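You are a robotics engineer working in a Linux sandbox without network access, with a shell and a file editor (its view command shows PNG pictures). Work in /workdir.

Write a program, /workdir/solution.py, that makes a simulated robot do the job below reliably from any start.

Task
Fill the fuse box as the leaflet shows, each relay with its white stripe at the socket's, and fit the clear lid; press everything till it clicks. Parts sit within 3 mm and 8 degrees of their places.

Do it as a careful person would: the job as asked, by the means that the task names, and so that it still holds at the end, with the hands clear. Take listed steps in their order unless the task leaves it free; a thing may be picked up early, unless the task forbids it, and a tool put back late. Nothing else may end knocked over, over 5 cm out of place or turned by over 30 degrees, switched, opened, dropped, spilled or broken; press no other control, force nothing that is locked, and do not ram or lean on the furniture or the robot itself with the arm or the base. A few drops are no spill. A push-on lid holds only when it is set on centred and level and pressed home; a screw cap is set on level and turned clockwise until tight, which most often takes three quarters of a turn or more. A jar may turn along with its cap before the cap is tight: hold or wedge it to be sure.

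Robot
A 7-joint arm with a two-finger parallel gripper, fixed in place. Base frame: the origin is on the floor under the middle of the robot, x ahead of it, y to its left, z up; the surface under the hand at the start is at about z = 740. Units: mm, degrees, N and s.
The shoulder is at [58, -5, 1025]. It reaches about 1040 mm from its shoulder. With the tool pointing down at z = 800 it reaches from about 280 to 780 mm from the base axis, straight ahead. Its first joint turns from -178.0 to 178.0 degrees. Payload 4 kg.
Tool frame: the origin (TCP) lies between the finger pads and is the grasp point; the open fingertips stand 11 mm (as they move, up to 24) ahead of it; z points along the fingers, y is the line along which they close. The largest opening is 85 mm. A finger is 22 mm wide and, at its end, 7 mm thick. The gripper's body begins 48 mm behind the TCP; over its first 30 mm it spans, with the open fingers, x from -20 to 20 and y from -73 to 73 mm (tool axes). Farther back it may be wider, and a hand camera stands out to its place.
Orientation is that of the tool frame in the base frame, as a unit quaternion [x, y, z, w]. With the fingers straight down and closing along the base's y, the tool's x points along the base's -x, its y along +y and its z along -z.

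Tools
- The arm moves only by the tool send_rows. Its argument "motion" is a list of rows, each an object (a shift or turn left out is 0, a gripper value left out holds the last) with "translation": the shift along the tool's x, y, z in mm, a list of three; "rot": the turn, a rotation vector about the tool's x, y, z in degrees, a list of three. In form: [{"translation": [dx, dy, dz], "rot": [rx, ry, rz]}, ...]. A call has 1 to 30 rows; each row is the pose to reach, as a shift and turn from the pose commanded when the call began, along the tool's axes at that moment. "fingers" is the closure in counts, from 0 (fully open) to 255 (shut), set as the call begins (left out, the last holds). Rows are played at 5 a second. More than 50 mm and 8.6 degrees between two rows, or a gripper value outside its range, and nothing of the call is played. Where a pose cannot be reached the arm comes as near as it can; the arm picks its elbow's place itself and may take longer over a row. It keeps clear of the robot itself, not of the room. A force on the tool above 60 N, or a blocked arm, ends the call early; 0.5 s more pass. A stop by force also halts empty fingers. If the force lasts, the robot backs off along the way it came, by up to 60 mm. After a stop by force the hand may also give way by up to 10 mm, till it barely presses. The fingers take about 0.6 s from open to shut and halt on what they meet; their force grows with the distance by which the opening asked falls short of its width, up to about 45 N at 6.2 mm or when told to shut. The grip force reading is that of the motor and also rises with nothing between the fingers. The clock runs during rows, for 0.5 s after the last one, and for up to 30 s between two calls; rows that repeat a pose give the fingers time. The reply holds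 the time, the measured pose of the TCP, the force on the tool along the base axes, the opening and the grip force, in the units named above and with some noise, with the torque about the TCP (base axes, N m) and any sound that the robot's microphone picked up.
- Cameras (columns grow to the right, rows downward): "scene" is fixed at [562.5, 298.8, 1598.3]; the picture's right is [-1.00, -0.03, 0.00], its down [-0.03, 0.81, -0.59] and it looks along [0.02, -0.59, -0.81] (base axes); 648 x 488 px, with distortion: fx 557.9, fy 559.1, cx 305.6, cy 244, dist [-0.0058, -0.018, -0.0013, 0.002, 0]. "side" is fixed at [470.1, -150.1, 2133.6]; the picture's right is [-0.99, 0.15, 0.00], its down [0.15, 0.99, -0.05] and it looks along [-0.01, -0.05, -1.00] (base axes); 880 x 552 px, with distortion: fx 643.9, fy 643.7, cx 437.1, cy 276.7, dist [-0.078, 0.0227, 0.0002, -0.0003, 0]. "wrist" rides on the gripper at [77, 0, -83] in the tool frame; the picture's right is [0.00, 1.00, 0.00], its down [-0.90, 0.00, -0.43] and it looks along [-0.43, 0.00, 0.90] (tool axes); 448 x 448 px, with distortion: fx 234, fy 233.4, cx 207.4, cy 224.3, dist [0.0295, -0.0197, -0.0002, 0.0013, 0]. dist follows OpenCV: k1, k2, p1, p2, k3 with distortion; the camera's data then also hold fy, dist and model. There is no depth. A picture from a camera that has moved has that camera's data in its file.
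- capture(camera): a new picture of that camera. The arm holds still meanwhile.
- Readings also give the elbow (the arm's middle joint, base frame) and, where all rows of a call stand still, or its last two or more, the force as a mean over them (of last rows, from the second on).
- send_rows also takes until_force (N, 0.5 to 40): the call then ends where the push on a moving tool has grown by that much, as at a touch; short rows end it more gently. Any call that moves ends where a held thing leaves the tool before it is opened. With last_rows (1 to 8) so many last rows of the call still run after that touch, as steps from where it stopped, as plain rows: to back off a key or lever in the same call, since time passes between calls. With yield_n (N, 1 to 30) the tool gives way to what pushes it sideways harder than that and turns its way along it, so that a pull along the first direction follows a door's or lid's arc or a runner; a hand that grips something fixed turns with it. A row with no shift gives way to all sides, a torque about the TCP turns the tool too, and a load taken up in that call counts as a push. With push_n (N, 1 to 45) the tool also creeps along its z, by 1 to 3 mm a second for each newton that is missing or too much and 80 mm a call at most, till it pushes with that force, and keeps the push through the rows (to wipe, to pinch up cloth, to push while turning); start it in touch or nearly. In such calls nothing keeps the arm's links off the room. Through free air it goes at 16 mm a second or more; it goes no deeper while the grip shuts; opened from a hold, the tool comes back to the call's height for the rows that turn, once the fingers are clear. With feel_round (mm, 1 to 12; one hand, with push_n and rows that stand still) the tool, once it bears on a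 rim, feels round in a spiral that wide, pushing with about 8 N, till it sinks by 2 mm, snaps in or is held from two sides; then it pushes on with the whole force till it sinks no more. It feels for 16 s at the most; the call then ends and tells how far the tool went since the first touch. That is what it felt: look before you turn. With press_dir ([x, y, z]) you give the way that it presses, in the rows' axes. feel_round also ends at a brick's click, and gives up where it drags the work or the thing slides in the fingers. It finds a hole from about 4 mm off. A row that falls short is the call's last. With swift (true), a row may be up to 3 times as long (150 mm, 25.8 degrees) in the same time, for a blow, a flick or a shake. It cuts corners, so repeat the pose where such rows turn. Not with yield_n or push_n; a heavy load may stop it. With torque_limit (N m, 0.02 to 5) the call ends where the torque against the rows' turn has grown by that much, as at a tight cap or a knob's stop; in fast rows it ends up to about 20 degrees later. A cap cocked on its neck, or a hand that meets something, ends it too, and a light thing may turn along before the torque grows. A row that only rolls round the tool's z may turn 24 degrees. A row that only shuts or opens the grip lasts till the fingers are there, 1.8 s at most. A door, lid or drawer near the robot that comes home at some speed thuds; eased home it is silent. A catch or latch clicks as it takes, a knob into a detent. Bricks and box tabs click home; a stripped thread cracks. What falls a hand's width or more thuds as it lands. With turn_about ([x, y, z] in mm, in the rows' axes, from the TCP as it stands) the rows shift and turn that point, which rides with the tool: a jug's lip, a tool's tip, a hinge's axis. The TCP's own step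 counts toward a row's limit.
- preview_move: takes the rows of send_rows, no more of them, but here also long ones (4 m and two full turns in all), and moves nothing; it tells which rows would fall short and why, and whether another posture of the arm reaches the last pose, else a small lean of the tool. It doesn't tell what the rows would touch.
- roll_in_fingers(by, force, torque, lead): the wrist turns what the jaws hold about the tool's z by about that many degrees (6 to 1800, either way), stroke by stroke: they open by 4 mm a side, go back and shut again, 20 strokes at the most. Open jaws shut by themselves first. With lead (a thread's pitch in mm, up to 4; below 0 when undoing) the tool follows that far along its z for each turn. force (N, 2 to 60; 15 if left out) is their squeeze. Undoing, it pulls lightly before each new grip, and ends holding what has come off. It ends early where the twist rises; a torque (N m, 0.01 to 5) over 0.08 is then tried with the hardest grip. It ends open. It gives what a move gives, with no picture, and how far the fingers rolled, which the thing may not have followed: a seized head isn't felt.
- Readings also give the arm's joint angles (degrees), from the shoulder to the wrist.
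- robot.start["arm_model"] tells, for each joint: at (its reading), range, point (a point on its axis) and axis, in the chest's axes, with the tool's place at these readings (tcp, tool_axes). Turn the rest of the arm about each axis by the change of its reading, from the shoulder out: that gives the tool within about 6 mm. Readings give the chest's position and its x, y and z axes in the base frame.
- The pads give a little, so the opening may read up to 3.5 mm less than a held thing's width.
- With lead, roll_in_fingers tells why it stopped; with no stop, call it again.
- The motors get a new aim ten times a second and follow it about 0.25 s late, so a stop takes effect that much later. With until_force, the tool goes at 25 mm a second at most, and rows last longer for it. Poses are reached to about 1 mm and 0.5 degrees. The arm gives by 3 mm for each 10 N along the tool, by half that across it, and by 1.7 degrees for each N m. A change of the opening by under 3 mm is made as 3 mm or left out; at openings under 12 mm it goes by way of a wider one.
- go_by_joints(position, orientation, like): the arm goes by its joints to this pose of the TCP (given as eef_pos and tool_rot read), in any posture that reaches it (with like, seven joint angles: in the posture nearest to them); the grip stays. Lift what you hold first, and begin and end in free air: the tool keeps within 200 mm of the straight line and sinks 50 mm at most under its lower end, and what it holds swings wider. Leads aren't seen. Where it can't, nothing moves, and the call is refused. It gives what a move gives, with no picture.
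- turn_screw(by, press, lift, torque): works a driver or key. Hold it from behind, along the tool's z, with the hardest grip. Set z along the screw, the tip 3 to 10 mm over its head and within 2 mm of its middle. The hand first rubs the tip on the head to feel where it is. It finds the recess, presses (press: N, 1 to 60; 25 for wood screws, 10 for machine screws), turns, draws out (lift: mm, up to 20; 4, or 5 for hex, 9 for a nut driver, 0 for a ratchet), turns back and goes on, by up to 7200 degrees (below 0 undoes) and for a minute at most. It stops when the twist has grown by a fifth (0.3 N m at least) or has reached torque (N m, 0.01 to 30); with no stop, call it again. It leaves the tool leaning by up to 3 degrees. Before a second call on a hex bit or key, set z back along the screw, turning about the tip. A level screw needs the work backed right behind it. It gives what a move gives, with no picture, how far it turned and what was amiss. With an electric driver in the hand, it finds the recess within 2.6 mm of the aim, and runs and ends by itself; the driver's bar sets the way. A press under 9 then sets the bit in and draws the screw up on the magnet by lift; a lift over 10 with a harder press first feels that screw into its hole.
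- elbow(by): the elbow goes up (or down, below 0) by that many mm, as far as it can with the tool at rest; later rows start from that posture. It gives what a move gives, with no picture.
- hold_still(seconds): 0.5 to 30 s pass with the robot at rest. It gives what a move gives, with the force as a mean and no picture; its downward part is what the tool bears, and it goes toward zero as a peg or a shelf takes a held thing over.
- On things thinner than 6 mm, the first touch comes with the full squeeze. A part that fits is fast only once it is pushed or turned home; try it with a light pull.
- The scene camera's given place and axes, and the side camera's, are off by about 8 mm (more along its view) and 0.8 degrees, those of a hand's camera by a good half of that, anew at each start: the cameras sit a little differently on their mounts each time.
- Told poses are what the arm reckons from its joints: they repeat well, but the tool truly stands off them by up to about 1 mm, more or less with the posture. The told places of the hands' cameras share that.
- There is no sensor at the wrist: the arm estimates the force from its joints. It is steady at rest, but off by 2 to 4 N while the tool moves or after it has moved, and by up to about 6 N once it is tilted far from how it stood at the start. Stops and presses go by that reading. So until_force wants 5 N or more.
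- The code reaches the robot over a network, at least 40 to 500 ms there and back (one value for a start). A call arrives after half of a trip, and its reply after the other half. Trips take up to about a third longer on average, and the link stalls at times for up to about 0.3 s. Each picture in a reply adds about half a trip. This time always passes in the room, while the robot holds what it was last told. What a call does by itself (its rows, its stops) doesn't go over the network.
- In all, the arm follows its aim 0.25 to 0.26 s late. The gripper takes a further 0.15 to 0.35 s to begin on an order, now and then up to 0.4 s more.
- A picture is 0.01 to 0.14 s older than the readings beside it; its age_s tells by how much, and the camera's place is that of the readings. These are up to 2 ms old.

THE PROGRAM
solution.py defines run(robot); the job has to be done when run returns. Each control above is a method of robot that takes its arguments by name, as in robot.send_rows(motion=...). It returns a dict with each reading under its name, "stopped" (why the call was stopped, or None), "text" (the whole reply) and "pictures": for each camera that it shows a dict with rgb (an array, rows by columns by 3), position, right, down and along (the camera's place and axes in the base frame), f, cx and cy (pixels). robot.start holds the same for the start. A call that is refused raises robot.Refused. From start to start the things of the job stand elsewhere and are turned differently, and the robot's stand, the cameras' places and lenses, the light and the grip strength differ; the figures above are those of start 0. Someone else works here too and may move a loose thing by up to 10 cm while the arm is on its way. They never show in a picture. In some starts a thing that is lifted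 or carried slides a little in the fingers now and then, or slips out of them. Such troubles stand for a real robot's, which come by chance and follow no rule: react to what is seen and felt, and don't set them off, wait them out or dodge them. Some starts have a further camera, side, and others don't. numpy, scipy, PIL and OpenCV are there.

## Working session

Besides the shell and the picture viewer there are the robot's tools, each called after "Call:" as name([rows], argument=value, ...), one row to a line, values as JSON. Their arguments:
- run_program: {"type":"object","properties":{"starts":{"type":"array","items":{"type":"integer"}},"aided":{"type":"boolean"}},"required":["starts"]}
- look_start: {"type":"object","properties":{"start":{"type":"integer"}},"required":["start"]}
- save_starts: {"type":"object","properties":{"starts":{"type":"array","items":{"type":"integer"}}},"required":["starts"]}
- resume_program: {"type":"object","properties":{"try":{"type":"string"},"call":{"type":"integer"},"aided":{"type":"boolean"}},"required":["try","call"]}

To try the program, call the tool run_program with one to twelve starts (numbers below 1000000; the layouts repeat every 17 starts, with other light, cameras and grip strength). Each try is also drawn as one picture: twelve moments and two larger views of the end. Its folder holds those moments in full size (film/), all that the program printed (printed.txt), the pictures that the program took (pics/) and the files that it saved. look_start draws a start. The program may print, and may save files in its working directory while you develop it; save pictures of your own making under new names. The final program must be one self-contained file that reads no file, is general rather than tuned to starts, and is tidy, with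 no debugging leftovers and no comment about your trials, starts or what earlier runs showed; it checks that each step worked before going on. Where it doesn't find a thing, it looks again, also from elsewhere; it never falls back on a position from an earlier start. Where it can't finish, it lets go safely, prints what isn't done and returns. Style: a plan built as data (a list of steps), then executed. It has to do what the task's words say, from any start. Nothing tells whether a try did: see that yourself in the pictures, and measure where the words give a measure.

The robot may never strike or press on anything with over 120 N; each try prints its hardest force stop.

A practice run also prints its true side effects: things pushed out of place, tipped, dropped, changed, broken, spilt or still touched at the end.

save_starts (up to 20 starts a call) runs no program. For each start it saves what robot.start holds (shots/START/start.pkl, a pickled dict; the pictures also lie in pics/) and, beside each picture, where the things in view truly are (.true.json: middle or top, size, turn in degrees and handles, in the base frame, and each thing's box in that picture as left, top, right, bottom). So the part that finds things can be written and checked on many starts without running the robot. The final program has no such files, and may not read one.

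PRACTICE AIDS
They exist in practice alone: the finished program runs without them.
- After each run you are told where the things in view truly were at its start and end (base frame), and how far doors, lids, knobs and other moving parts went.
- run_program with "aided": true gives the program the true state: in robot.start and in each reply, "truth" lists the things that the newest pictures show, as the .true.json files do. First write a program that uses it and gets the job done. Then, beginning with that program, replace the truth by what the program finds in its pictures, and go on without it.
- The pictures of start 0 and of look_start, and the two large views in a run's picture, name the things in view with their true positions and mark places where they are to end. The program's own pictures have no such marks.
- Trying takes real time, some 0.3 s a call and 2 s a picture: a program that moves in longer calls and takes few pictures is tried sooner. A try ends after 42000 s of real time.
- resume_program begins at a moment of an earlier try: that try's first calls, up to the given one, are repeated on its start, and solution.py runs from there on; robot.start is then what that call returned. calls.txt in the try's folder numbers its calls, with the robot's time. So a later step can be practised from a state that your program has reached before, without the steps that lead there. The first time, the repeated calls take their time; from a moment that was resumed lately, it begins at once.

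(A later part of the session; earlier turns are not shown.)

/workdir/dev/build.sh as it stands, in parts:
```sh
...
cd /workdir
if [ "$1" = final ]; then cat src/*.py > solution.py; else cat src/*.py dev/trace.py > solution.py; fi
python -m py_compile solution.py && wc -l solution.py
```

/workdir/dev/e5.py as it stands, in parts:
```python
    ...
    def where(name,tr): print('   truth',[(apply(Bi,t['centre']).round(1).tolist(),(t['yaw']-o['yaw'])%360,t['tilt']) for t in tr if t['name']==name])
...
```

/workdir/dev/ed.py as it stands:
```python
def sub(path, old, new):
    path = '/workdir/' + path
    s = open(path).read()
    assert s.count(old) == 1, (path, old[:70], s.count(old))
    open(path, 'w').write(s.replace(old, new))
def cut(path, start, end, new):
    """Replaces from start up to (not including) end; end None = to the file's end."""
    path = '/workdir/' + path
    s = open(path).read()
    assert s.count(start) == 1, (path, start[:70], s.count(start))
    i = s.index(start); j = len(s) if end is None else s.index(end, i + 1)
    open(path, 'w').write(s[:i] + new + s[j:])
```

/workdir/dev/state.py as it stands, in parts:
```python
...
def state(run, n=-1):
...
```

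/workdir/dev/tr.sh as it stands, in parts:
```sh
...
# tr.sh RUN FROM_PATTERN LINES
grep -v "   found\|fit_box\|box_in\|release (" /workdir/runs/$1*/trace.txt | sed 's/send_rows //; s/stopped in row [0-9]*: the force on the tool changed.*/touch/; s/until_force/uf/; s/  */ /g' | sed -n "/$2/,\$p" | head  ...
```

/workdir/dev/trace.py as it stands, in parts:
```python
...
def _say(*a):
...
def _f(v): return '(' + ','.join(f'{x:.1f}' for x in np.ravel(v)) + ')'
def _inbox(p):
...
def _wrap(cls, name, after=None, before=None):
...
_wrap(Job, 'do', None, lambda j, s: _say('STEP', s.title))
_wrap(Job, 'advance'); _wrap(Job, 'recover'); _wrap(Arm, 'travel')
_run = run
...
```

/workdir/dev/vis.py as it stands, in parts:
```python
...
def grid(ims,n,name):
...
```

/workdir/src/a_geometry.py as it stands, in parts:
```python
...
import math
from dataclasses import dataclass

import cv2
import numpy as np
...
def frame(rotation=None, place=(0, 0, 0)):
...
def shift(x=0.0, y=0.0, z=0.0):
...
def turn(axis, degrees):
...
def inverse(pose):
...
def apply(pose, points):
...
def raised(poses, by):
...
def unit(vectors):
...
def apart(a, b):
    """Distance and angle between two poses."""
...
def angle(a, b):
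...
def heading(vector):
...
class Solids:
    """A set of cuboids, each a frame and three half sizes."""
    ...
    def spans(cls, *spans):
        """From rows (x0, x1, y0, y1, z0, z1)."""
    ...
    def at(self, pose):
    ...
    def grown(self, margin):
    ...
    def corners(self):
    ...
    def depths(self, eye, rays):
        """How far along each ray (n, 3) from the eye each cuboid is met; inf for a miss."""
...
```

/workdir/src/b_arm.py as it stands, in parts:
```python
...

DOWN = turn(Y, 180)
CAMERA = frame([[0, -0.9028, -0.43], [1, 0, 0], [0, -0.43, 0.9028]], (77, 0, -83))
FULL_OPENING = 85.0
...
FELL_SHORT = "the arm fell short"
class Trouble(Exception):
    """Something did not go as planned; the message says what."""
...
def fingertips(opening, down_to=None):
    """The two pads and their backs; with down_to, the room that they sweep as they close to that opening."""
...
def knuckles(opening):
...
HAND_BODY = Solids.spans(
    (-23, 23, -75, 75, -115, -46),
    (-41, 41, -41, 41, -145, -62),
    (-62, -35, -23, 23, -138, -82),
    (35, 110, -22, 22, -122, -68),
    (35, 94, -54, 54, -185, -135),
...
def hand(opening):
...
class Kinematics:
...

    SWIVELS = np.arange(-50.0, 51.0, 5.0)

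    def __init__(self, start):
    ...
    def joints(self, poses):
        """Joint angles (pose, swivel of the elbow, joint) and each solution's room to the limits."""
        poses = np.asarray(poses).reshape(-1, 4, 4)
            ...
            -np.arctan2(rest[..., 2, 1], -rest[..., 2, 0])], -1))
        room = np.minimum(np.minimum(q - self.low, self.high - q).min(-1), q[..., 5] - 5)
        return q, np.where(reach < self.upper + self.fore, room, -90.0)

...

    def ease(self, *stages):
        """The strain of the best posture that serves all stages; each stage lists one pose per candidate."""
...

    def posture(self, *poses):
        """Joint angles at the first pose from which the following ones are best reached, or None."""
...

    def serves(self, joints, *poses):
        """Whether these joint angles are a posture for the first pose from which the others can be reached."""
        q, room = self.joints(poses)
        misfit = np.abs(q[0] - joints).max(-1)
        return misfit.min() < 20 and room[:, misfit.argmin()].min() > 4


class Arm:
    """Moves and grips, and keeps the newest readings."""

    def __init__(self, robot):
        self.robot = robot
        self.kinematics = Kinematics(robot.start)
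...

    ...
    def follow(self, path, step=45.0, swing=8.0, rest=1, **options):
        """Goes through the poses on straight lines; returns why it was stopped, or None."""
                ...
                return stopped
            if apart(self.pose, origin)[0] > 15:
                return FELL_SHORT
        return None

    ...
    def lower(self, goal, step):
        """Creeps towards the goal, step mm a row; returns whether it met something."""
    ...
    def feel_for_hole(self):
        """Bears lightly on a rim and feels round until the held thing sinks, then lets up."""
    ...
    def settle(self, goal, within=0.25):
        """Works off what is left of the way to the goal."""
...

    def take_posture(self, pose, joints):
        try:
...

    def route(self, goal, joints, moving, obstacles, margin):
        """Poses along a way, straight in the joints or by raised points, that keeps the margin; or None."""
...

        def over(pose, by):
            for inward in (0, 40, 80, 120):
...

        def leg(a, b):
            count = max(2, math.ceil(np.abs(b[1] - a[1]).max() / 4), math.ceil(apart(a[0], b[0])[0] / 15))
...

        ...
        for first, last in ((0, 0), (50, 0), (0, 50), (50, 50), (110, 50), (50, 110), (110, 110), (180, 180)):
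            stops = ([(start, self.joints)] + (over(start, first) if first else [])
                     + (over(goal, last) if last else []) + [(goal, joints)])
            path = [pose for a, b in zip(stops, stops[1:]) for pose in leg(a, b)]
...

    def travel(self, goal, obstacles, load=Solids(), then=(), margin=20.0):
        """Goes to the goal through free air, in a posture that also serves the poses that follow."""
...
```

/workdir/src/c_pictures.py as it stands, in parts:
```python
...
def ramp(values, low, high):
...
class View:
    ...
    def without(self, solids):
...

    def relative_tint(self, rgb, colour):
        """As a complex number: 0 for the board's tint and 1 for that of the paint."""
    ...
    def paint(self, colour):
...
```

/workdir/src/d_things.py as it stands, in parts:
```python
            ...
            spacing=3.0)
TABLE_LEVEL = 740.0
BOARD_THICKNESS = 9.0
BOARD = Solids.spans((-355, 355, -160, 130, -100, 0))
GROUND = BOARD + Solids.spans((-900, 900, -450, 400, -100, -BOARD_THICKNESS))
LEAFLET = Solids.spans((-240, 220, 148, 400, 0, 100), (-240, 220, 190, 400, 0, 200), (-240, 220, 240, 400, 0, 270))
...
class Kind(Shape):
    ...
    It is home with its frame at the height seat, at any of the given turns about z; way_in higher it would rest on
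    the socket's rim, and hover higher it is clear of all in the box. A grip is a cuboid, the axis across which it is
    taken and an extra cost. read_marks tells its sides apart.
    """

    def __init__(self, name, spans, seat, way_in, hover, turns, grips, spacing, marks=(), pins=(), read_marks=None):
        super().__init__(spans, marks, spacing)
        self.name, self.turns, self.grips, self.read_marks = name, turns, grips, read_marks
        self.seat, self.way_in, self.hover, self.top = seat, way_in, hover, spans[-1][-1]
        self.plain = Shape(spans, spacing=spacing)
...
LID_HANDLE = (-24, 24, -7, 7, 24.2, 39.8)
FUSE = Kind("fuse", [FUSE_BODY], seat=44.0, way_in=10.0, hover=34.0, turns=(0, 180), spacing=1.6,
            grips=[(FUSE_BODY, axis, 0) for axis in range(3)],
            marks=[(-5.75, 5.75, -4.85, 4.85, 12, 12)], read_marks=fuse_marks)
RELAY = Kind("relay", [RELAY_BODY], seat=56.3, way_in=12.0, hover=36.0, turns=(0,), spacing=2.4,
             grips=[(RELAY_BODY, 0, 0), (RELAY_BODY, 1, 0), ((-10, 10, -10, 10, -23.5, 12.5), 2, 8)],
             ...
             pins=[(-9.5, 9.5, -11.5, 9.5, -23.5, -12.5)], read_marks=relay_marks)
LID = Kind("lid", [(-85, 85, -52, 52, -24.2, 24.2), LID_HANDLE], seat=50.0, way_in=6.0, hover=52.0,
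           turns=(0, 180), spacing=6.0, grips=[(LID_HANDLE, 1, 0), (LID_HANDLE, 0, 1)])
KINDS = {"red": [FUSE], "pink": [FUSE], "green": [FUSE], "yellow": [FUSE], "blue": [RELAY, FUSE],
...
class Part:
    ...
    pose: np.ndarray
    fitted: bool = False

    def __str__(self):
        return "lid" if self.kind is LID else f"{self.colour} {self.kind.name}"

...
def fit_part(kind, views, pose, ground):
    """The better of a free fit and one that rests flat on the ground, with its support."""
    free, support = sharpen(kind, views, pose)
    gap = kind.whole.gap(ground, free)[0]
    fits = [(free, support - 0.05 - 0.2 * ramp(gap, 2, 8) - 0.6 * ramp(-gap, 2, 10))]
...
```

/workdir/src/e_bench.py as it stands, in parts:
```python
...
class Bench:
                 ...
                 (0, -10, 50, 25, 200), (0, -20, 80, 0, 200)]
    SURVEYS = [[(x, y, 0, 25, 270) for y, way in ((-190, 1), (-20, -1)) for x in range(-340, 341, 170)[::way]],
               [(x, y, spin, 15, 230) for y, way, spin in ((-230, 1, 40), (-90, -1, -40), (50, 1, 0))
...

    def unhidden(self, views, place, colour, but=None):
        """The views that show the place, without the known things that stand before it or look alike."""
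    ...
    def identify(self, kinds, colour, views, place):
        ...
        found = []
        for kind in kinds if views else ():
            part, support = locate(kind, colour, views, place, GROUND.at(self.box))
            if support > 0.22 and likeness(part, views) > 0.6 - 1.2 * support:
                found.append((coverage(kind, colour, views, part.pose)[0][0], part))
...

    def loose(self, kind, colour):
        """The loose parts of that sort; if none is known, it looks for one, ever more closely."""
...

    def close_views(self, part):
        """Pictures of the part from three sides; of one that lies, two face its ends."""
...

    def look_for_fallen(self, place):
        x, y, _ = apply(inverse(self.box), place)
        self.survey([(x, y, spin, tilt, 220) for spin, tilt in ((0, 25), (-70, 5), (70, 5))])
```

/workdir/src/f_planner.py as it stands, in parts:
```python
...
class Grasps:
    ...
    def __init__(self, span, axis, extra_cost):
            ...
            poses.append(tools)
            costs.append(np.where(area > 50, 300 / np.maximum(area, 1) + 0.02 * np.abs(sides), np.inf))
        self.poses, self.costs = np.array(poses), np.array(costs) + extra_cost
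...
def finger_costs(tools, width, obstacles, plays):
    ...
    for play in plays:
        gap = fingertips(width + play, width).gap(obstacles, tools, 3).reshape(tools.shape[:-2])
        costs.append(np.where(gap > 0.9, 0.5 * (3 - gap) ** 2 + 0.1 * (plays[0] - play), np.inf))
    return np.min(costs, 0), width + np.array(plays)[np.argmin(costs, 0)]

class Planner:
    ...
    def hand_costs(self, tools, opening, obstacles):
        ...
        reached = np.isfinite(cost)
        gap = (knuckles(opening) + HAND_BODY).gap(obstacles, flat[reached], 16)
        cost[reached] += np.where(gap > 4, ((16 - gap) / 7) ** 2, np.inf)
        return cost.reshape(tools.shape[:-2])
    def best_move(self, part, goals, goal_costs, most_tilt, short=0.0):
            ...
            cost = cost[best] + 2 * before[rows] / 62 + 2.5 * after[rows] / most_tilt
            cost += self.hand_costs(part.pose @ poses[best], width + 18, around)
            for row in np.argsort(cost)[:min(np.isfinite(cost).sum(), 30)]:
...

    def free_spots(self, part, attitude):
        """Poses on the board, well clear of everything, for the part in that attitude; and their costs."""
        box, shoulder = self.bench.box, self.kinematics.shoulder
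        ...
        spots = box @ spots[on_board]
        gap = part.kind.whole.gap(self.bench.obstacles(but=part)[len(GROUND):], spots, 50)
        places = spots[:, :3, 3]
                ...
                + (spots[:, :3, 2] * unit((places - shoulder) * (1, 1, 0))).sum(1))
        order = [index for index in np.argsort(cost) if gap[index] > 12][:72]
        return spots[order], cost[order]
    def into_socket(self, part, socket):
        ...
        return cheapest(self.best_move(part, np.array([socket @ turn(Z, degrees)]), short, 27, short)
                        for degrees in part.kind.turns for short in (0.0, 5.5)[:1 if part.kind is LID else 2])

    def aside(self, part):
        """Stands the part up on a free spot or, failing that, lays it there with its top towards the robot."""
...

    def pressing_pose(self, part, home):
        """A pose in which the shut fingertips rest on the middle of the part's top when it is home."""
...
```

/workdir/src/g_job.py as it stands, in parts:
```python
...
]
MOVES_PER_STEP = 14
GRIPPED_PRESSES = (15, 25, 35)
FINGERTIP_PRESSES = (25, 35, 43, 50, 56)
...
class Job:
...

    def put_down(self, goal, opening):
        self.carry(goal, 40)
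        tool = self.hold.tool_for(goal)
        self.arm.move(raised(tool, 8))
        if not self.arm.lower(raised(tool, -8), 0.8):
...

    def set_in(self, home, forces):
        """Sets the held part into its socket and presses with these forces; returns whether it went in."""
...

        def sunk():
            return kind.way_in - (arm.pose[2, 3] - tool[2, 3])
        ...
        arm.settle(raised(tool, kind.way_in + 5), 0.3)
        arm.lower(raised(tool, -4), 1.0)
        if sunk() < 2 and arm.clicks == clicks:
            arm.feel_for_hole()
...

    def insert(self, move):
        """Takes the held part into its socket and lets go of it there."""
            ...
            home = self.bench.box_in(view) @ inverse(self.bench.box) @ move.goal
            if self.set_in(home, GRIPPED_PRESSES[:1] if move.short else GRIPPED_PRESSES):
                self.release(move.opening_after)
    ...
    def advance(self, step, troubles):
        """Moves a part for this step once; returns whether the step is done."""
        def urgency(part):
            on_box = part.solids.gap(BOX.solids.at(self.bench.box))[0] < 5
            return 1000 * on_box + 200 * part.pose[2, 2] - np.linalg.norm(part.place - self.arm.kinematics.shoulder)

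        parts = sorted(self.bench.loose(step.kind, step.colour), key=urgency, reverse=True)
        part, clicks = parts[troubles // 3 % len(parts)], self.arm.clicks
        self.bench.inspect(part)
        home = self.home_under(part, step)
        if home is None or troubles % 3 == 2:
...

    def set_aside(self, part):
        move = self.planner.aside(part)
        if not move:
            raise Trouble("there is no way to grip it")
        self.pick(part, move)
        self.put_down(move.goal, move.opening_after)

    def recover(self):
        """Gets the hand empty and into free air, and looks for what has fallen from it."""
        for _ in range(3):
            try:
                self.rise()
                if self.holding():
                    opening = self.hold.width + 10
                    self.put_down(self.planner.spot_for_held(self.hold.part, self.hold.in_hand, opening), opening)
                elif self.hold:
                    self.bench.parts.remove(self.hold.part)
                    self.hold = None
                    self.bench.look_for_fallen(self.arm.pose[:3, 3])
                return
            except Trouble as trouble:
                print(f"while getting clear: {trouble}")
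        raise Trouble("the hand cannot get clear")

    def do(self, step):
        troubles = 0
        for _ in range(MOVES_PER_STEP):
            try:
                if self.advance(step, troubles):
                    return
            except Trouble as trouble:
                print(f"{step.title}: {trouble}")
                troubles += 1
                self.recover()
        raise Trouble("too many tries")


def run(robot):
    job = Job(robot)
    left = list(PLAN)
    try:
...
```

```bash
cd /workdir/dev && python - <<'E'
from ed import *
f='src/b_arm.py'
sub(f,'''    SWIVELS = np.arange(-50.0, 51.0, 5.0)
''','''    SWIVELS = np.arange(-50.0, 51.0, 10.0)
''')
sub(f,'''"""Joint angles (pose, swivel of the elbow, joint) and each solution's room to the limits."""''',
'''"""Joint angles (pose, solution, joint) for each swivel and either bend of the wrist; their room to the limits."""''')
cut(f,'''        room = np.minimum(np.minimum(q - self.low''','''    def ease(''','''        flipped = (q * (1, 1, 1, 1, 1, -1, 1) + (180, 180, 180, 180, 0, 180, 0)) % 360 - 180
        q = np.concatenate([q, flipped], 1)
        room = np.minimum(np.minimum(q - self.low, self.high - q).min(-1), np.abs(q[..., 5]))
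        return q, np.where(reach < self.upper + self.fore, room, -90.0)

    def strain(self, poses):
        """Per pose and solution: 0 for an easy posture, growing towards the limits, inf beyond them."""
        q, room = self.joints(poses)
        cost = (np.tile(self.SWIVELS, 2) / 30) ** 2 + (np.maximum(25 - room, 0) / 10) ** 2
        return q, np.where(room > 4, cost, np.inf)

''')
cut(f,'''    def posture(self''','''    def serves(''','''    def posture(self, near, *poses):
        """Easy joint angles for the first pose, not far from near, that also serve the other poses; or None."""
        q, cost = self.strain(poses)
        cost = cost.max(0) + np.abs(q[0] - near)[:, 4:6].sum(-1) / 60
        if len(poses) > 1:
            cost[np.abs(np.diff(q, axis=0)).max((0, 2)) > 70] = np.inf
        return q[0, cost.argmin()] if np.isfinite(cost.min()) else None

''')
cut(f,'''    def serves(''','''

class Arm''','''    def serves(self, joints, *poses):
        """Whether these joint angles are a posture for the first pose from which the others can be reached."""
        q, room = self.joints(poses)
        alike = np.abs(q[0] - joints)[:, [0, 1, 2, 3, 5]].max(-1) < 20
        alike &= np.abs(q[0] - joints).max(-1) < 60
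        return (alike & (room.min(0) > 2) & (np.abs(q - q[0]).max((0, 2)) < 100)).any()

    def aloft(self, place):
        """An easy pose, high above the table, on the way from the shoulder to the place."""
        return (frame(None, (*self.shoulder[:2], TABLE_LEVEL + 340)) @ turn(Z, heading(place - self.shoulder))
                @ shift(x=460) @ turn(Z, 180) @ DOWN)
''')
sub(f,'''DOWN = turn(Y, 180)
''','''TABLE_LEVEL = 740.0
DOWN = turn(Y, 180)
EASY_JOINTS = np.array([0, 20, 0, 90, 0, 70, 0])
''')
sub('src/d_things.py','TABLE_LEVEL = 740.0\n','')
cut(f,'''    def take_posture(''','''    def route(''','''    def unwind(self):
        """Rises well clear of the bench, and there goes by the joints into an easy posture."""
        pose = self.kinematics.aloft(self.pose[:3, 3])
        if self.pose[2, 3] < pose[2, 3] - 50:
            self.go([raised(self.pose, 50)])
            self.go([frame(self.pose[:3, :3], pose[:3, 3])])
        try:
            self.state = self.robot.go_by_joints(
                position=pose[:3, 3].tolist(), orientation=Rotation.from_matrix(pose[:3, :3]).as_quat().tolist(),
                like=self.kinematics.posture(EASY_JOINTS, pose).tolist())
        except self.robot.Refused as refusal:
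            print(f"the posture stays as it is: {refusal}")

''')
cut(f,'''        def over(pose, by):''','''        def leg(''','''        def over(pose, near, by):
            for inward in (0, 40, 80, 120):
                back = unit((self.kinematics.shoulder - pose[:3, 3]) * (1, 1, 0)) * inward
                higher = frame(None, back + (0, 0, by)) @ pose
                q = self.kinematics.posture(near, higher)
                if q is not None:
                    return [(higher, q)]
            return []

''')
sub(f,'''(over(start, first) if first else [])
                     + (over(goal, last) if last else [])''','''(over(start, self.joints, first) if first else [])
                     + (over(goal, joints, last) if last else [])''')
cut(f,'''    def travel(''',None,'''    def go(self, path):
        """Follows a path through free air, leaving out poses that lie close; returns whether it got to the end."""
        rows, here = [], self.pose
        for pose, after in zip(path, path[1:] + [None]):
            distance, degrees = (np.inf, np.inf) if after is None else apart(here, after)
            if distance > 36 or degrees > 8:
                rows.append(pose)
                here = pose
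        stopped = self.follow(rows)
        if stopped and ("force" in stopped or "left the tool" in stopped):
            raise Trouble(stopped)
        return not stopped

    def travel(self, goal, obstacles, load=Solids(), then=(), margin=20.0):
        """Goes to the goal through free air, in a posture that also serves the poses that follow."""
        for attempt in range(5):
            joints = self.kinematics.posture(self.joints, goal, *then)
            if joints is None:
                raise Trouble("a pose is out of reach")
            path = self.route(goal, joints, hand(self.opening) + load, obstacles, margin)
            if path and self.go(path) and self.kinematics.serves(self.joints, goal, *then):
                self.settle(goal, 1.5)
                return
            if attempt % 2:
                self.unwind()
        raise Trouble("the arm finds no way to a pose")
''')
E
grep -n "posture(\|SWIVELS\|take_posture" ../src/*.py; grep -h -o "stopped in row [0-9]*: [a-z ]*" ../runs/0[12]*/trace.txt | sed 's/row [0-9]*/row/' | sort | uniq -c; grep -h "TROUBLE" ../runs/0[12]*/trace.txt | cut -d' ' -f2- | cut -c1-90 | sed 's/row [0-9]*/row/'| sort | uniq -c
```

```text
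../src/b_arm.py:56:    SWIVELS = np.arange(-50.0, 51.0, 10.0)
../src/b_arm.py:82:        swivel = np.radians(self.SWIVELS)[:, None]
../src/b_arm.py:104:        cost = (np.tile(self.SWIVELS, 2) / 30) ** 2 + (np.maximum(25 - room, 0) / 10) ** 2
../src/b_arm.py:115:    def posture(self, near, *poses):
../src/b_arm.py:247:                like=self.kinematics.posture(EASY_JOINTS, pose).tolist())
../src/b_arm.py:259:                q = self.kinematics.posture(near, higher)
../src/b_arm.py:295:            joints = self.kinematics.posture(self.joints, goal, *then)
      4 stopped in row: it sank and bears again
      1 stopped in row: the arm was blocked 
    201 stopped in row: the force on the tool changed by as much as was ask
      9 stopped in row: the force on the tool changed by as much as was aske
     12 stopped in row: the held thing left the tool
      1 TROUBLE in advance it did not click
      1 TROUBLE in advance it does not go into its socket
      5 TROUBLE in advance it is nowhere to be seen
     18 TROUBLE in advance there is no way to grip it
      1 TROUBLE in confirm it is no longer seen at its place
      5 TROUBLE in do too many tries
     24 TROUBLE in inspect it is not where it was
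      1 TROUBLE in pick stopped in row: the held thing left the tool; the commanded pose is now 
      1 TROUBLE in pick the fingers closed to 0.0 mm, not 14 mm
     14 TROUBLE in pick the fingers closed to 48.1 mm, not 46 mm
      1 TROUBLE in pick the fingers did not close on it as expected
      1 TROUBLE in press_home the arm fell short
      1 TROUBLE in recover the arm fell short
      2 TROUBLE in recover the hand cannot get clear
      1 TROUBLE in release the arm fell short
      5 TROUBLE in travel it found no way there; nothing moved
      3 TROUBLE in travel stopped in row: the held thing left the tool; the commanded pose is n
      2 TROUBLE in travel stopped in row: the held thing left the tool; the commanded pose is no
      3 TROUBLE in travel there is no free way to a pose
```

```bash
cd /workdir/dev && python - <<'E'
from ed import *
f='src/b_arm.py'
sub(f,'''        if stopped and ("force" in stopped or "left the tool" in stopped):
            raise Trouble(stopped)
        return not stopped''','''        if stopped not in (None, FELL_SHORT):
            raise Trouble(stopped)
        return not stopped''')
sub(f,'''            if apart(self.pose, origin)[0] > 15:
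                return FELL_SHORT''','''            distance, degrees = apart(self.pose, origin)
            if distance > 15 or degrees > 5:
                return FELL_SHORT''')
sub(f,'''if path and self.go(path) and self.kinematics.serves(self.joints, goal, *then):''','''if path and self.go(path) and (attempt > 1 or self.kinematics.serves(self.joints, goal, *then)):''')
f='src/f_planner.py'
sub(f,'''        gap = fingertips(width + play, width).gap(obstacles, tools, 3).reshape(tools.shape[:-2])
        costs.append(np.where(gap > 0.9, 0.5 * (3 - gap) ** 2 + 0.1 * (plays[0] - play), np.inf))
''','''        fingers = fingertips(width + play, width) + knuckles(width + play).grown(2)
        gap = fingers.gap(obstacles, tools, 3).reshape(tools.shape[:-2])
        costs.append(np.where(gap > 0.9, 0.5 * (3 - gap) ** 2 + 0.1 * (plays[0] - play), np.inf))
''')
sub(f,'''        gap = (knuckles(opening) + HAND_BODY).gap(obstacles, flat[reached], 16)
        cost[reached] += np.where(gap > 4, ((16 - gap) / 7) ** 2, np.inf)''','''        gap = (knuckles(opening) + HAND_BODY.grown(1.5)).gap(obstacles, flat[reached], 15)
        cost[reached] += np.where(gap > 2.5, ((15 - gap) / 7) ** 2, np.inf)''')
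sub(f,'''self.hand_costs(part.pose @ poses[best], width + 18, around)''','''self.hand_costs(part.pose @ poses[best], width + 6, around)''')
sub(f,'''for short in (0.0, 5.5)[:1 if part.kind is LID else 2])''','''for short in part.kind.shorts)''')
f='src/d_things.py'
sub(f,'''    the socket's rim, and hover higher it is clear of all in the box. A grip is a cuboid, the axis across which it is
    taken and an extra cost. read_marks tells its sides apart.
''','''    the socket's rim, at the shorts higher the socket holds it, and hover higher it is clear of all in the box. A grip
    is a cuboid, the axis across which it is taken and an extra cost. read_marks tells its sides apart.
''')
sub(f,'''def __init__(self, name, spans, seat, way_in, hover, turns, grips, spacing, marks=(), pins=(), read_marks=None):''','''def __init__(self, name, spans, seat, way_in, shorts, hover, turns, grips, spacing, marks=(), pins=(),
                 read_marks=None):''')
sub(f,'''self.seat, self.way_in, self.hover, self.top = seat, way_in, hover, spans[-1][-1]''','''self.seat, self.way_in, self.shorts, self.hover, self.top = seat, way_in, shorts, hover, spans[-1][-1]''')
sub(f,'way_in=10.0, hover','way_in=10.0, shorts=(0, 5.5), hover')
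sub(f,'way_in=12.0, hover','way_in=12.0, shorts=(0, 5.5, 8), hover')
sub(f,'way_in=6.0, hover=52.0,\n           turns','way_in=6.0, shorts=(0,),\n           hover=52.0, turns')
E
cd /workdir; cat > /tmp/t.py <<'E'
import sys; sys.path.insert(0,'/workdir/dev')
from state import *
for run in ('023_start15','023_start18'):
    b,l=state(run)
    pl=Planner(b)
    part=[p for p in b.parts if p.kind is RELAY and p.colour=='grey' and not p.fitted][0]
    sock=b.box@shift(19,27,RELAY.seat); t=time.time()
    m=pl.into_socket(part,sock) or pl.aside(part)
    print(m and (round(m.cost,1),round(angle((part.pose@m.grasp)[:3,2],-Z)),round(angle((m.goal@m.grasp)[:3,2],-Z)),m.grasp[:3,3].round(1),m.opening_before,m.opening_after,m.short,apply(inverse(b.box),m.goal[:3,3])),time.time()-t)
E
python /tmp/t.py; sed -n 1,40p runs/023_start14/trace.txt | cut -c1-150 | tail -15;  grep -h "TROUBLE\|SURVEY" runs/023_start14/trace.txt runs/023_start19/trace.txt | cut -c1-110
```

```text
(np.float64(15.2), 10, 10, array([ 0. ,  2.5, 31.9]), np.float64(46.0), np.float64(38.0), 8, array([19. , 27. , 56.3])) 5.311811685562134
(np.float64(7.8), 45, 45, array([19.7,  0. , 19.7]), np.float64(46.0), np.float64(38.0), 0.0, array([-100. , -125. ,   23.5])) 0.5910360813140869
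[151]    carry #60 pic23 grey relay (-57.3,27.1,85.8) tilt 0 ERR (-0.6,0.7,-1.2) tilt 1 yaw -1 op 28.1 shift (-0.0,-0.0,1.0) 0.1
[151]    box_in (0.5,0.2,-0.2)
[161]     #68 send_rows {'until_force': 6.0}  (-57.0,26.6,91.2) F (-1.0,-0.4,2.4) op 28.1  stopped in row 15: the force on the tool changed by as much
[165]     #69 send_rows {'until_force': 14.999999999999998} 15 (-57.4,27.4,87.6) F (1.7,-0.9,1.7) op 28.1  stopped in row 11: the force on the tool ch
[168]     #70 send_rows {'until_force': 25.0} 25 (-57.7,27.8,87.2) F (-1.0,-0.8,2.2) op 28.1  stopped in row 14: the force on the tool changed by as m
[172]     #71 send_rows {'until_force': 35.0} 35 (-57.3,27.4,82.1) F (1.0,-0.2,1.2) op 28.1 snap stopped in row 15: the force on the tool changed by a
[175]   set_in True (-0.4,-0.6,-1.9)
[175]   release (-56.7,26.5,48.8)
[178]    box_in (0.4,-0.1,-0.3)
[178]   height pic24 -1.0 grey relay (-57.0,27.0,50.8) tilt 0 ERR (-0.3,0.6,-0.2) tilt 0 yaw 0
[178] STEP blue relay into FAN
[197]   inspect #82 pic27 blue relay (-77.2,-178.9,3.8) tilt 90 ERR (-0.3,0.7,-1.2) tilt 90 yaw -7 13
[197]   pick cost 6.5 w 28.0 op 46.0 tilt 30>60 to (-50.0,-125.0,23.5) up 1 short 0.0
[208]     #85 go_by_joints {}  (-76.5,-194.1,81.2) F (-0.5,-0.5,2.7) op 84.8  
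[213]   confirm pic28 blue relay (-77.7,-179.1,3.7) tilt 90 ERR (-0.8,0.5,-1.3) tilt 90 yaw 30
[167] TROUBLE in pick stopped in row 3: the held thing left the tool; the commanded pose is now the measured o
[184] SURVEY ['red fuse(162.9,61.3,5.5)', 'pink fuse(147.9,-54.0,5.6)', 'pink fuse(271.1,61.3,5.5)', 'green fu
[1044] TROUBLE in travel stopped in row 1: the held thing left the tool; the commanded pose is now the measure
[1060] SURVEY ['pink fuse(271.1,61.3,5.5)', 'green fuse(291.1,-3.8,5.7)', 'blue fuse(349.1,-45.6,5.8)', 'lid(-
[1280] TROUBLE in travel stopped in row 24: the held thing left the tool; the commanded pose is now the measur
[1294] SURVEY ['pink fuse(271.1,61.3,5.5)', 'lid(-286.3,34.0,23.9)', 'grey fuse(200.0,5.2,11.7)', 'blue fuse(2
[1508] TROUBLE in pick the fingers closed to 0.0 mm, not 14 mm
[1528] TROUBLE in inspect it is not where it was
```

```bash
cd /workdir && grep -h "height" runs/023_start14/trace.txt runs/023_start19/trace.txt runs/014_start5/trace.txt | cut -c1-60 | awk '{printf "%s %s %s %s %s | ", $3,$4,$5,$6,$7} END {print ""}'; python - <<'E'
import sys,glob,cv2
sys.path.insert(0,'/workdir/dev'); from vis import grid
import re
ims=[]
for run in ('023_start14','023_start19','014_start5'):
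    d=f'/workdir/runs/{run}'
    fs=sorted(glob.glob(d+'/pics/*wrist.png'))
    off=len(fs)-int([l for l in open(d+'/printed.txt') if l.startswith('calls')][0].split()[3])
    ns=[int(m) for m in re.findall(r'height pic(\d+)',open(d+'/trace.txt').read())]
    for n in (ns[2],ns[-3]): ims.append(cv2.imread(fs[n-1+off]))
grid(ims[::2]+ims[1::2],3,'/workdir/v/a.png')
E
```

```text
pic24 -1.0 grey relay (-57.0,27.0,50.8) | pic35 -1.1 blue relay (-19.0,27.0,50.8) | pic46 -0.3 grey relay (19.0,27.0,50.8) | pic52 5.3 orange relay (57.0,27.0,50.8) | pic53 0.5 orange relay (57.0,27.0,50.8) | pic64 -0.4 yellow fuse (-66.0,-26.0,44.0) | pic80 -0.4 red fuse (-44.0,-26.0,44.0) | pic86 -1.5 green fuse (-22.0,-26.0,44.0) | pic97 -0.1 pink fuse (0.0,-26.0,44.0) | pic108 -0.9 green fuse (22.0,-26.0,44.0) | pic119 -1.9 blue fuse (44.0,-26.0,44.0) | pic130 -1.0 pink fuse (66.0,-26.0,44.0) | pic136 -0.2 clear lid (0.0,0.0,57.8) | pic24 1.0 grey relay (-57.0,27.0,50.8) | pic42 -0.1 blue relay (-19.0,27.0,50.8) | pic53 -0.5 grey relay (19.0,27.0,50.8) | pic59 -0.4 orange relay (57.0,27.0,50.8) | pic70 0.1 yellow fuse (-66.0,-26.0,44.0) | pic86 -1.0 red fuse (-44.0,-26.0,44.0) | pic97 -0.9 green fuse (-22.0,-26.0,44.0) | pic115 -0.2 pink fuse (0.0,-26.0,44.0) | pic126 -0.8 green fuse (22.0,-26.0,44.0) | pic144 -1.5 blue fuse (44.0,-26.0,44.0) | pic167 -0.2 pink fuse (66.0,-26.0,44.0) | pic173 -0.6 clear lid (0.0,0.0,57.8) | pic24 -0.4 grey relay (-57.0,27.0,50.8) | pic35 -0.9 blue relay (-19.0,27.0,50.8) | pic51 -0.9 grey relay (19.0,27.0,50.8) | pic57 -0.9 orange relay (57.0,27.0,50.8) | pic85 -1.0 yellow fuse (-66.0,-26.0,44.0) | pic110 -0.4 red fuse (-44.0,-26.0,44.0) | pic121 -1.4 green fuse (-22.0,-26.0,44.0) | pic132 -0.5 pink fuse (-0.0,-26.0,44.0) | pic143 -0.9 green fuse (22.0,-26.0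,44.0) | pic159 -0.9 blue fuse (44.0,-26.0,44.0) | pic170 -0.9 pink fuse (66.0,-26.0,44.0) | pic184 -1.1 clear lid (0.0,0.0,57.8) | 
```

View /workdir/v/a.png

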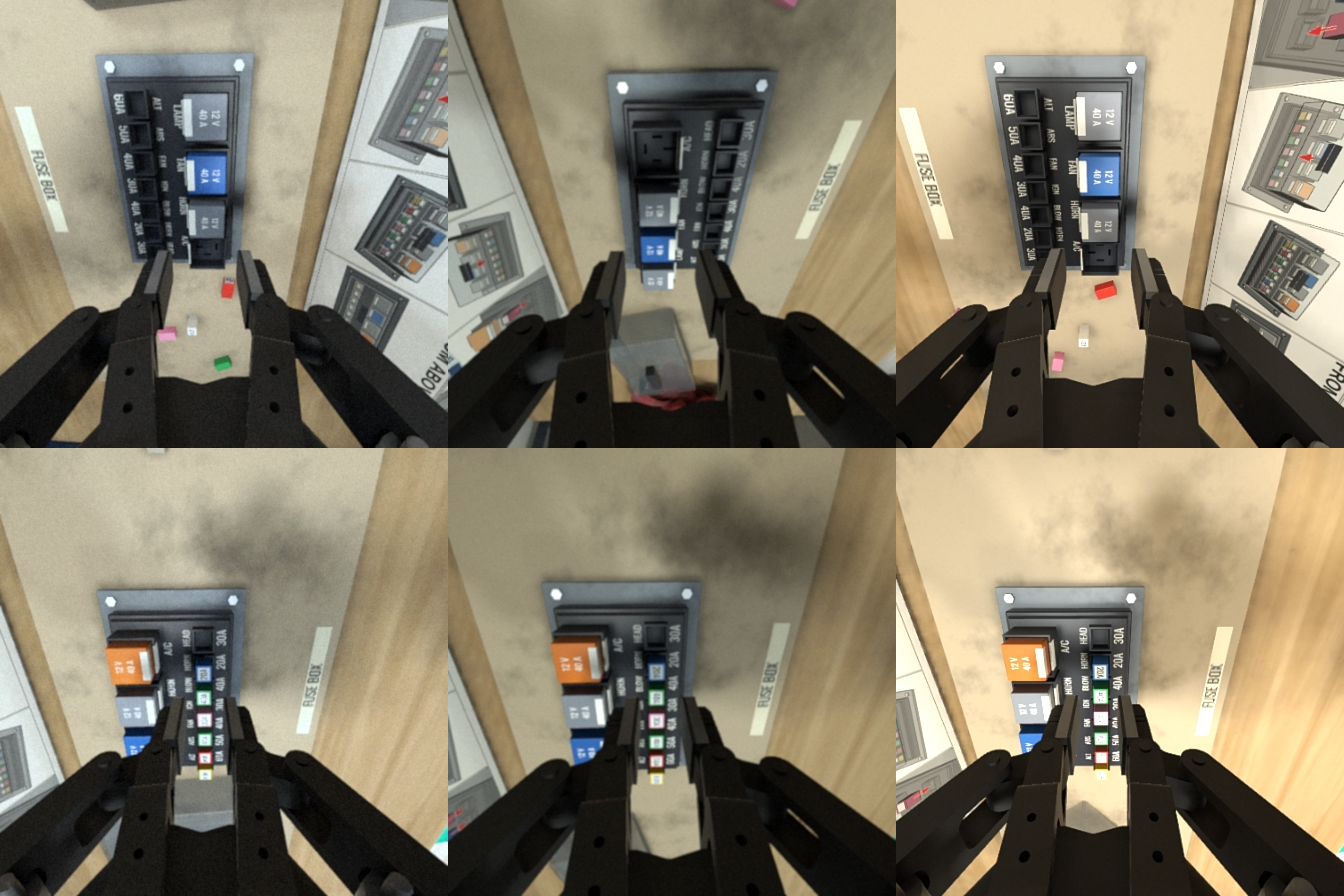

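```bash
cd /workdir/dev && python - <<'E'
from ed import *
f='src/c_pictures.py'
sub(f,'''    def relative_tint(''','''    def within(self, solids):
        view = copy.copy(self)
        view.clear = self.clear - self.without(solids).clear
        return view

    def lighter_than(self, solids):
        """The same view, in which nothing that is as dark as these cuboids counts as grey."""
        view, light = copy.copy(self), cv2.GaussianBlur(self.rgb.mean(-1), (0, 0), 0.7) + 8
        dark = light[self.within(solids).clear > 0]
        if len(dark):
            view.paints = {"grey": self.paint("grey") * ramp(light / np.percentile(dark, 40), 1.4, 1.8).astype(np.float32)}
        return view

    def relative_tint(''')
f='src/d_things.py'
sub(f,'''    """The better of a free fit and one that rests flat on the ground, with its support."""
    free, support = sharpen(kind, views, pose)
''','''    """The better of a free fit and one that rests flat on the ground, if there is any, with its support."""
    free, support = sharpen(kind, views, pose)
    if ground is None:
        return free, support
''')
sub(f,'''    fitted: bool = False

''','''    fitted: bool = False
    earlier_poses: tuple = ()

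''')
f='src/e_bench.py'
sub(f,'''    def unhidden(self, views, place, colour, but=None):''','''    def on_box(self, place):
        x, y, z = apply(inverse(self.box), place)
        return abs(x) < 102 and abs(y) < 64 and z > 20

    def unhidden(self, views, place, colour, but=None):''')
sub(f,'''        for kind in kinds if views else ():
            part, support = locate(kind, colour, views, place, GROUND.at(self.box))
''','''        ground = None if self.on_box(place) else GROUND.at(self.box)
        if ground is None and kinds == [RELAY]:
            views = [view.lighter_than(BOX.solids[1:].at(self.box)) for view in views]
        for kind in kinds if views else ():
            part, support = locate(kind, colour, views, place, ground)
''')
cut(f,'''    def loose(self, kind, colour):''','''    def close_views(''','''    def search_box(self, kind, colour):
        """Looks for a part of that sort that lies on the box."""
        views = self.overlook(self.box, self.BOX_LOOKS[:2] + self.BOX_LOOKS[-1:])
        body = BOX.solids[1:].at(self.box)
        stage = body + solids_of(part for part in self.parts if part.fitted)
        alike = solids_of(part for part in self.parts if colour in (part.colour, "grey")).grown(1.5)
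        unknown = [view.lighter_than(body).within(stage.grown(2)).without(alike) for view in views]
        for _ in range(6):
            patch = largest_patch(unknown, colour, self.box)
            if not patch:
                return
            _, place, source, mask = patch
            source.clear[mask] = 0
            ray = place - source.eye
            place = source.eye + ray * ((stage + GROUND.at(self.box)).depths(source.eye, ray[None]).min() + 9 / ray[2])
            part = self.identify([kind], colour, self.unhidden(views, place, colour), place)
            if part:
                self.parts.append(part)
                return

    def loose(self, kind, colour):
        return [part for part in self.parts if part.kind is kind and part.colour == colour and not part.fitted]

    def look_for(self, kind, colour, near=None):
        """Looks for one more part of that sort: about the place, on the box, then everywhere and ever more closely."""
        searches = [lambda: self.search_box(kind, colour)] + [partial(self.survey, looks) for looks in self.SURVEYS]
        if near is not None:
            x, y, _ = apply(inverse(self.box), near)
            searches.insert(0, partial(self.survey, [(x, y, spin, tilt, 220) for spin, tilt in self.GLANCES]))
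        known = len(self.loose(kind, colour))
        for search_once in searches:
            search_once()
            if len(self.loose(kind, colour)) > known:
                return
        raise Trouble("it is nowhere to be seen")

''')
cut(f,'''
    def look_for_fallen(''',None,'')
sub(f,'''    SURVEYS = [[''','''    GLANCES = [(0, 25), (-70, 5), (70, 5)]
    SURVEYS = [[''')
sub('src/a_geometry.py','from dataclasses import dataclass\n','from dataclasses import dataclass\nfrom functools import partial\n')

f='src/f_planner.py'
sub(f,'''costs.append(np.where(area > 50, 300 / np.maximum(area, 1) + 0.02 * np.abs(sides), np.inf))''',
'''costs.append(np.where(area > 50, (1 + 150 / np.maximum(area, 1)) ** 2 + 0.02 * np.abs(sides), np.inf))''')
sub(f,'''    def free_spots(self, part, attitude):
        """Poses on the board, well clear of everything, for the part in that attitude; and their costs."""''','''    def free_spots(self, part, attitude, shunned=Solids()):
        """New poses on the board, well clear of everything, for the part in that attitude; and their costs."""''')
sub(f,'''self.bench.obstacles(but=part)[len(GROUND):], spots, 50)''','''self.bench.obstacles(but=part)[len(GROUND):] + shunned, spots, 50)''')
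sub(f,'''        order = [index for''','''        for earlier in (part.pose, *part.earlier_poses):
            alike = np.einsum("nij,ij->n", spots[:, :3, :3], earlier[:3, :3]) > 2.8
            cost += 10 * (alike & (np.linalg.norm(places - earlier[:3, 3], axis=1) < 70))
        order = [index for''')
cut(f,'''    def aside(self, part):''','''    def pressing_pose(''','''    def aside(self, part, shunned=Solids()):
        """Stands the part up on a free spot or, failing that, lays it there with its top towards the robot."""
        for attitudes in (self.UPRIGHT, self.LYING)[:1 if part.kind is LID else 2]:
            move = cheapest(self.best_move(part, *self.free_spots(part, attitude, shunned), 62) for attitude in attitudes)
            if move:
                return move
        return None

''')

f='src/g_job.py'
sub(f,'''MOVES_PER_STEP = 14
''','''ROUNDS = 2
MOVES_PER_STEP = 14
TROUBLES_PER_STEP = 7
''')
sub(f,'''    def put_down(self, goal, opening):
        self.carry(goal, 40)
''','''    def put_down(self, goal, opening):
        self.hold.part.earlier_poses += (self.hold.part.pose,)
        self.carry(goal, 40)
''')
cut(f,'''    def set_in(self, home, forces):''','''        def sunk():''','''    def set_in(self, home, short):
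        """Sets the held part into its socket and, unless it is to stay short, presses; returns whether it went in."""
        arm, kind = self.arm, self.hold.part.kind
        tool, clicks = self.hold.tool_for(home), arm.clicks

''')
cut(f,'''        arm.lower(raised(tool, -4), 1.0)
        if sunk()''','''    def insert(''','''        arm.lower(raised(tool, short - 1 if short else -4), 1.0)
        if sunk() < 2 and arm.clicks == clicks:
            arm.feel_for_hole()
        if not short and arm.clicks == clicks:
            self.press_till_click(GRIPPED_PRESSES[:1])
            if arm.clicks == clicks and sunk() > 2.5:
                self.press_till_click(GRIPPED_PRESSES[1:])
        return arm.clicks > clicks or sunk() > 2.5

''')
sub(f,'''self.set_in(home, GRIPPED_PRESSES[:1] if move.short else GRIPPED_PRESSES)''','''self.set_in(home, move.short)''')
cut(f,'''        def urgency(part):''','''        part, clicks = parts''','''        def urgency(part):
            distance = np.linalg.norm(part.place - self.arm.kinematics.shoulder)
            return 1000 * self.bench.on_box(part.place) + 200 * part.pose[2, 2] - distance

        if not self.bench.loose(step.kind, step.colour):
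            self.bench.look_for(step.kind, step.colour)
        parts = sorted(self.bench.loose(step.kind, step.colour), key=urgency, reverse=True)
''')
cut(f,'''    def set_aside(self, part):''',None,'''    def set_aside(self, part):
        """Takes the part to a free spot or, if there is no way to grip it, one of the job's parts that stand by it."""
        move = self.planner.aside(part)
        if not move:
            around = part.solids.grown(40)
            neighbours = [other for step in PLAN for other in self.bench.loose(step.kind, step.colour)
                          if other is not part and other.solids.gap(around)[0] < 10]
            for part in sorted(neighbours, key=lambda other: other.solids.gap(around)[0]):
                self.bench.inspect(part)
                if move := self.planner.aside(part, around):
                    break
            else:
                raise Trouble("there is no way to grip it")
        self.pick(part, move)
        self.put_down(move.goal, move.opening_after)

    def let_go(self):
        """Sets the held part down on whatever is under it."""
        height = self.hold.load.at(self.arm.pose).corners()[..., 2].min() - TABLE_LEVEL
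        self.arm.lower(raised(self.arm.pose, -height - 5), 2.0)
        self.release(self.hold.width + 10)

    def recover(self):
        """Gets the hand empty and into free air, and looks for what has fallen from it."""
        for attempt in range(4):
            try:
                self.rise()
                if self.holding() and attempt < 2:
                    opening = self.hold.width + 10
                    self.put_down(self.planner.spot_for_held(self.hold.part, self.hold.in_hand, opening), opening)
                elif self.holding():
                    self.let_go()
                elif self.hold:
                    fallen, self.hold = self.hold.part, None
                    self.bench.parts.remove(fallen)
                    self.bench.look_for(fallen.kind, fallen.colour, near=self.arm.pose[:3, 3])
                return
            except Trouble as trouble:
                print(f"while getting clear: {trouble}")
        raise Trouble("the hand cannot get clear")

    def do(self, step):
        """Works at the step; returns whether it is done."""
        troubles = 0
        for _ in range(MOVES_PER_STEP):
            try:
                if self.advance(step, troubles):
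                    return True
            except Trouble as trouble:
                print(f"{step.title}: {trouble}")
                self.recover()
                troubles += 1
                if troubles == TROUBLES_PER_STEP:
                    break
        return False

    def withdraw(self):
        self.arm.travel(self.arm.kinematics.aloft(self.arm.pose[:3, 3]), self.bench.obstacles())


def run(robot):
    job = Job(robot)
    left = list(PLAN)
    try:
        job.bench.find_box()
        for step in PLAN * ROUNDS:
            its_turn = step.kind is not LID or left == [step]
            if step in left and its_turn and job.do(step):
                left.remove(step)
        job.withdraw()
    except Trouble as trouble:
        print(f"stopped: {trouble}")
    print(f"not done: {', '.join(step.title for step in left)}" if left else "all parts and the lid have clicked home")
''')
sub('dev/trace.py',"_wrap(Job, 'advance');","_wrap(Arm, 'unwind', None, lambda a: _say('  UNWIND', _f(a.joints)))\n_wrap(Bench, 'search_box', lambda b, r, k, c: _say('SEARCH_BOX', [f'{p}{_f(_inbox(p.place))}' for p in b.loose(k, c)]))\n_wrap(Arm, 'go', lambda a, r, p: r or _say('   go fell short', _f(a.joints), _f(_inbox(a.pose[:3, 3]))))\n_wrap(Kinematics, 'serves', lambda k, r, j, *p: r or _say('   not serving', _f(j)))\n_wrap(Job, 'advance');")
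E
cd /workdir; dev/build.sh; python dev/plan_test.py 1 15 2 3
```

```text
1775 solution.py
1: grr[4 0>0] blr[6 40>40@-50,-125][3 0>0] grr[16 55>35@-100,-125L][6 50>40@-100,-125][3 0>0] orr[3 0>0] yef[12 30>60@50,-125][5 0>0] ref[15 55>35@50,-125][5 0>0] grf[14 30>60@300,-125][5 0>0] pif[13 60>30@150,-125][5 0>0] grf[5 0>0] blf[4 0>0@250,-90L][13 30>60@200,-90][5 0>0] pif[4 0>0@300,-30L][13 30>60@300,-30][5 0>0] grl[8 20>20] 97s
15: grr[8 20>60@0,-125][6 15>15] blr[6 45>45@-50,-125][15 15>15S] grr[15 10>10S] orr[15 10>10S] yef[13 13>60@50,-125 p6][5 5>5] ref[4 0>0@50,-125L][12 30>60@50,-125][6 0>0] grf[12 30>60@50,-125][6 0>0] pif[4 0>0@100,-125L][11 30>60@100,-125][6 0>0] grf[5 5>5@100,-125L][12 30>60@100,-125][6 0>0] blf[14 30>60@100,-125][6 0>0] pif[4 0>0@100,-125L][11 30>60@100,-125][6 0>0] grl[9 25>25] 120s
2: grr[5 10>10] blr[7 30>50@-100,-125][7 15>15] grr[14 20>20@-100,-125L][6 55>35@-100,-125][7 10>10] orr[5 0>0] yef[12 30>60@50,-125][5 0>0] ref[6 5>5@50,-125L][15 40>50@50,-125][5 0>0] grf[12 30>60@200,-90][5 0>0] pif[12 30>60@150,-90][5 0>0] grf[12 30>60@200,-90][5 0>0] blf[4 0>0@200,-90L][12 30>60@200,-90][5 0>0] pif[7 15>15@200,-90L][12 30>60@200,-90][5 0>0] grl[9 25>25] 108s
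3: grr[5 10>10] blr[7 30>60@-100,-125][7 15>15] grr[4 5>5@-100,-125L][6 55>35@-100,-125][7 10>10] orr[5 0>0] yef[16 30>60@250,-90][5 0>0] ref[4 0>0@50,-125L][12 30>60@50,-125][5 0>0] grf[9 0>0@100,-125L p6][13 35>55@100,-125][5 0>0] pif[12 30>60@50,-125][5 0>0] grf[9 22>5@200,-90L p11][12 30>60@200,-90][5 0>0] blf[4 0>0@250,-90L][12 30>60@200,-90][5 0>0] pif[13 30>60@200,-90][5 0>0] grl[9 25>25] 113s
```

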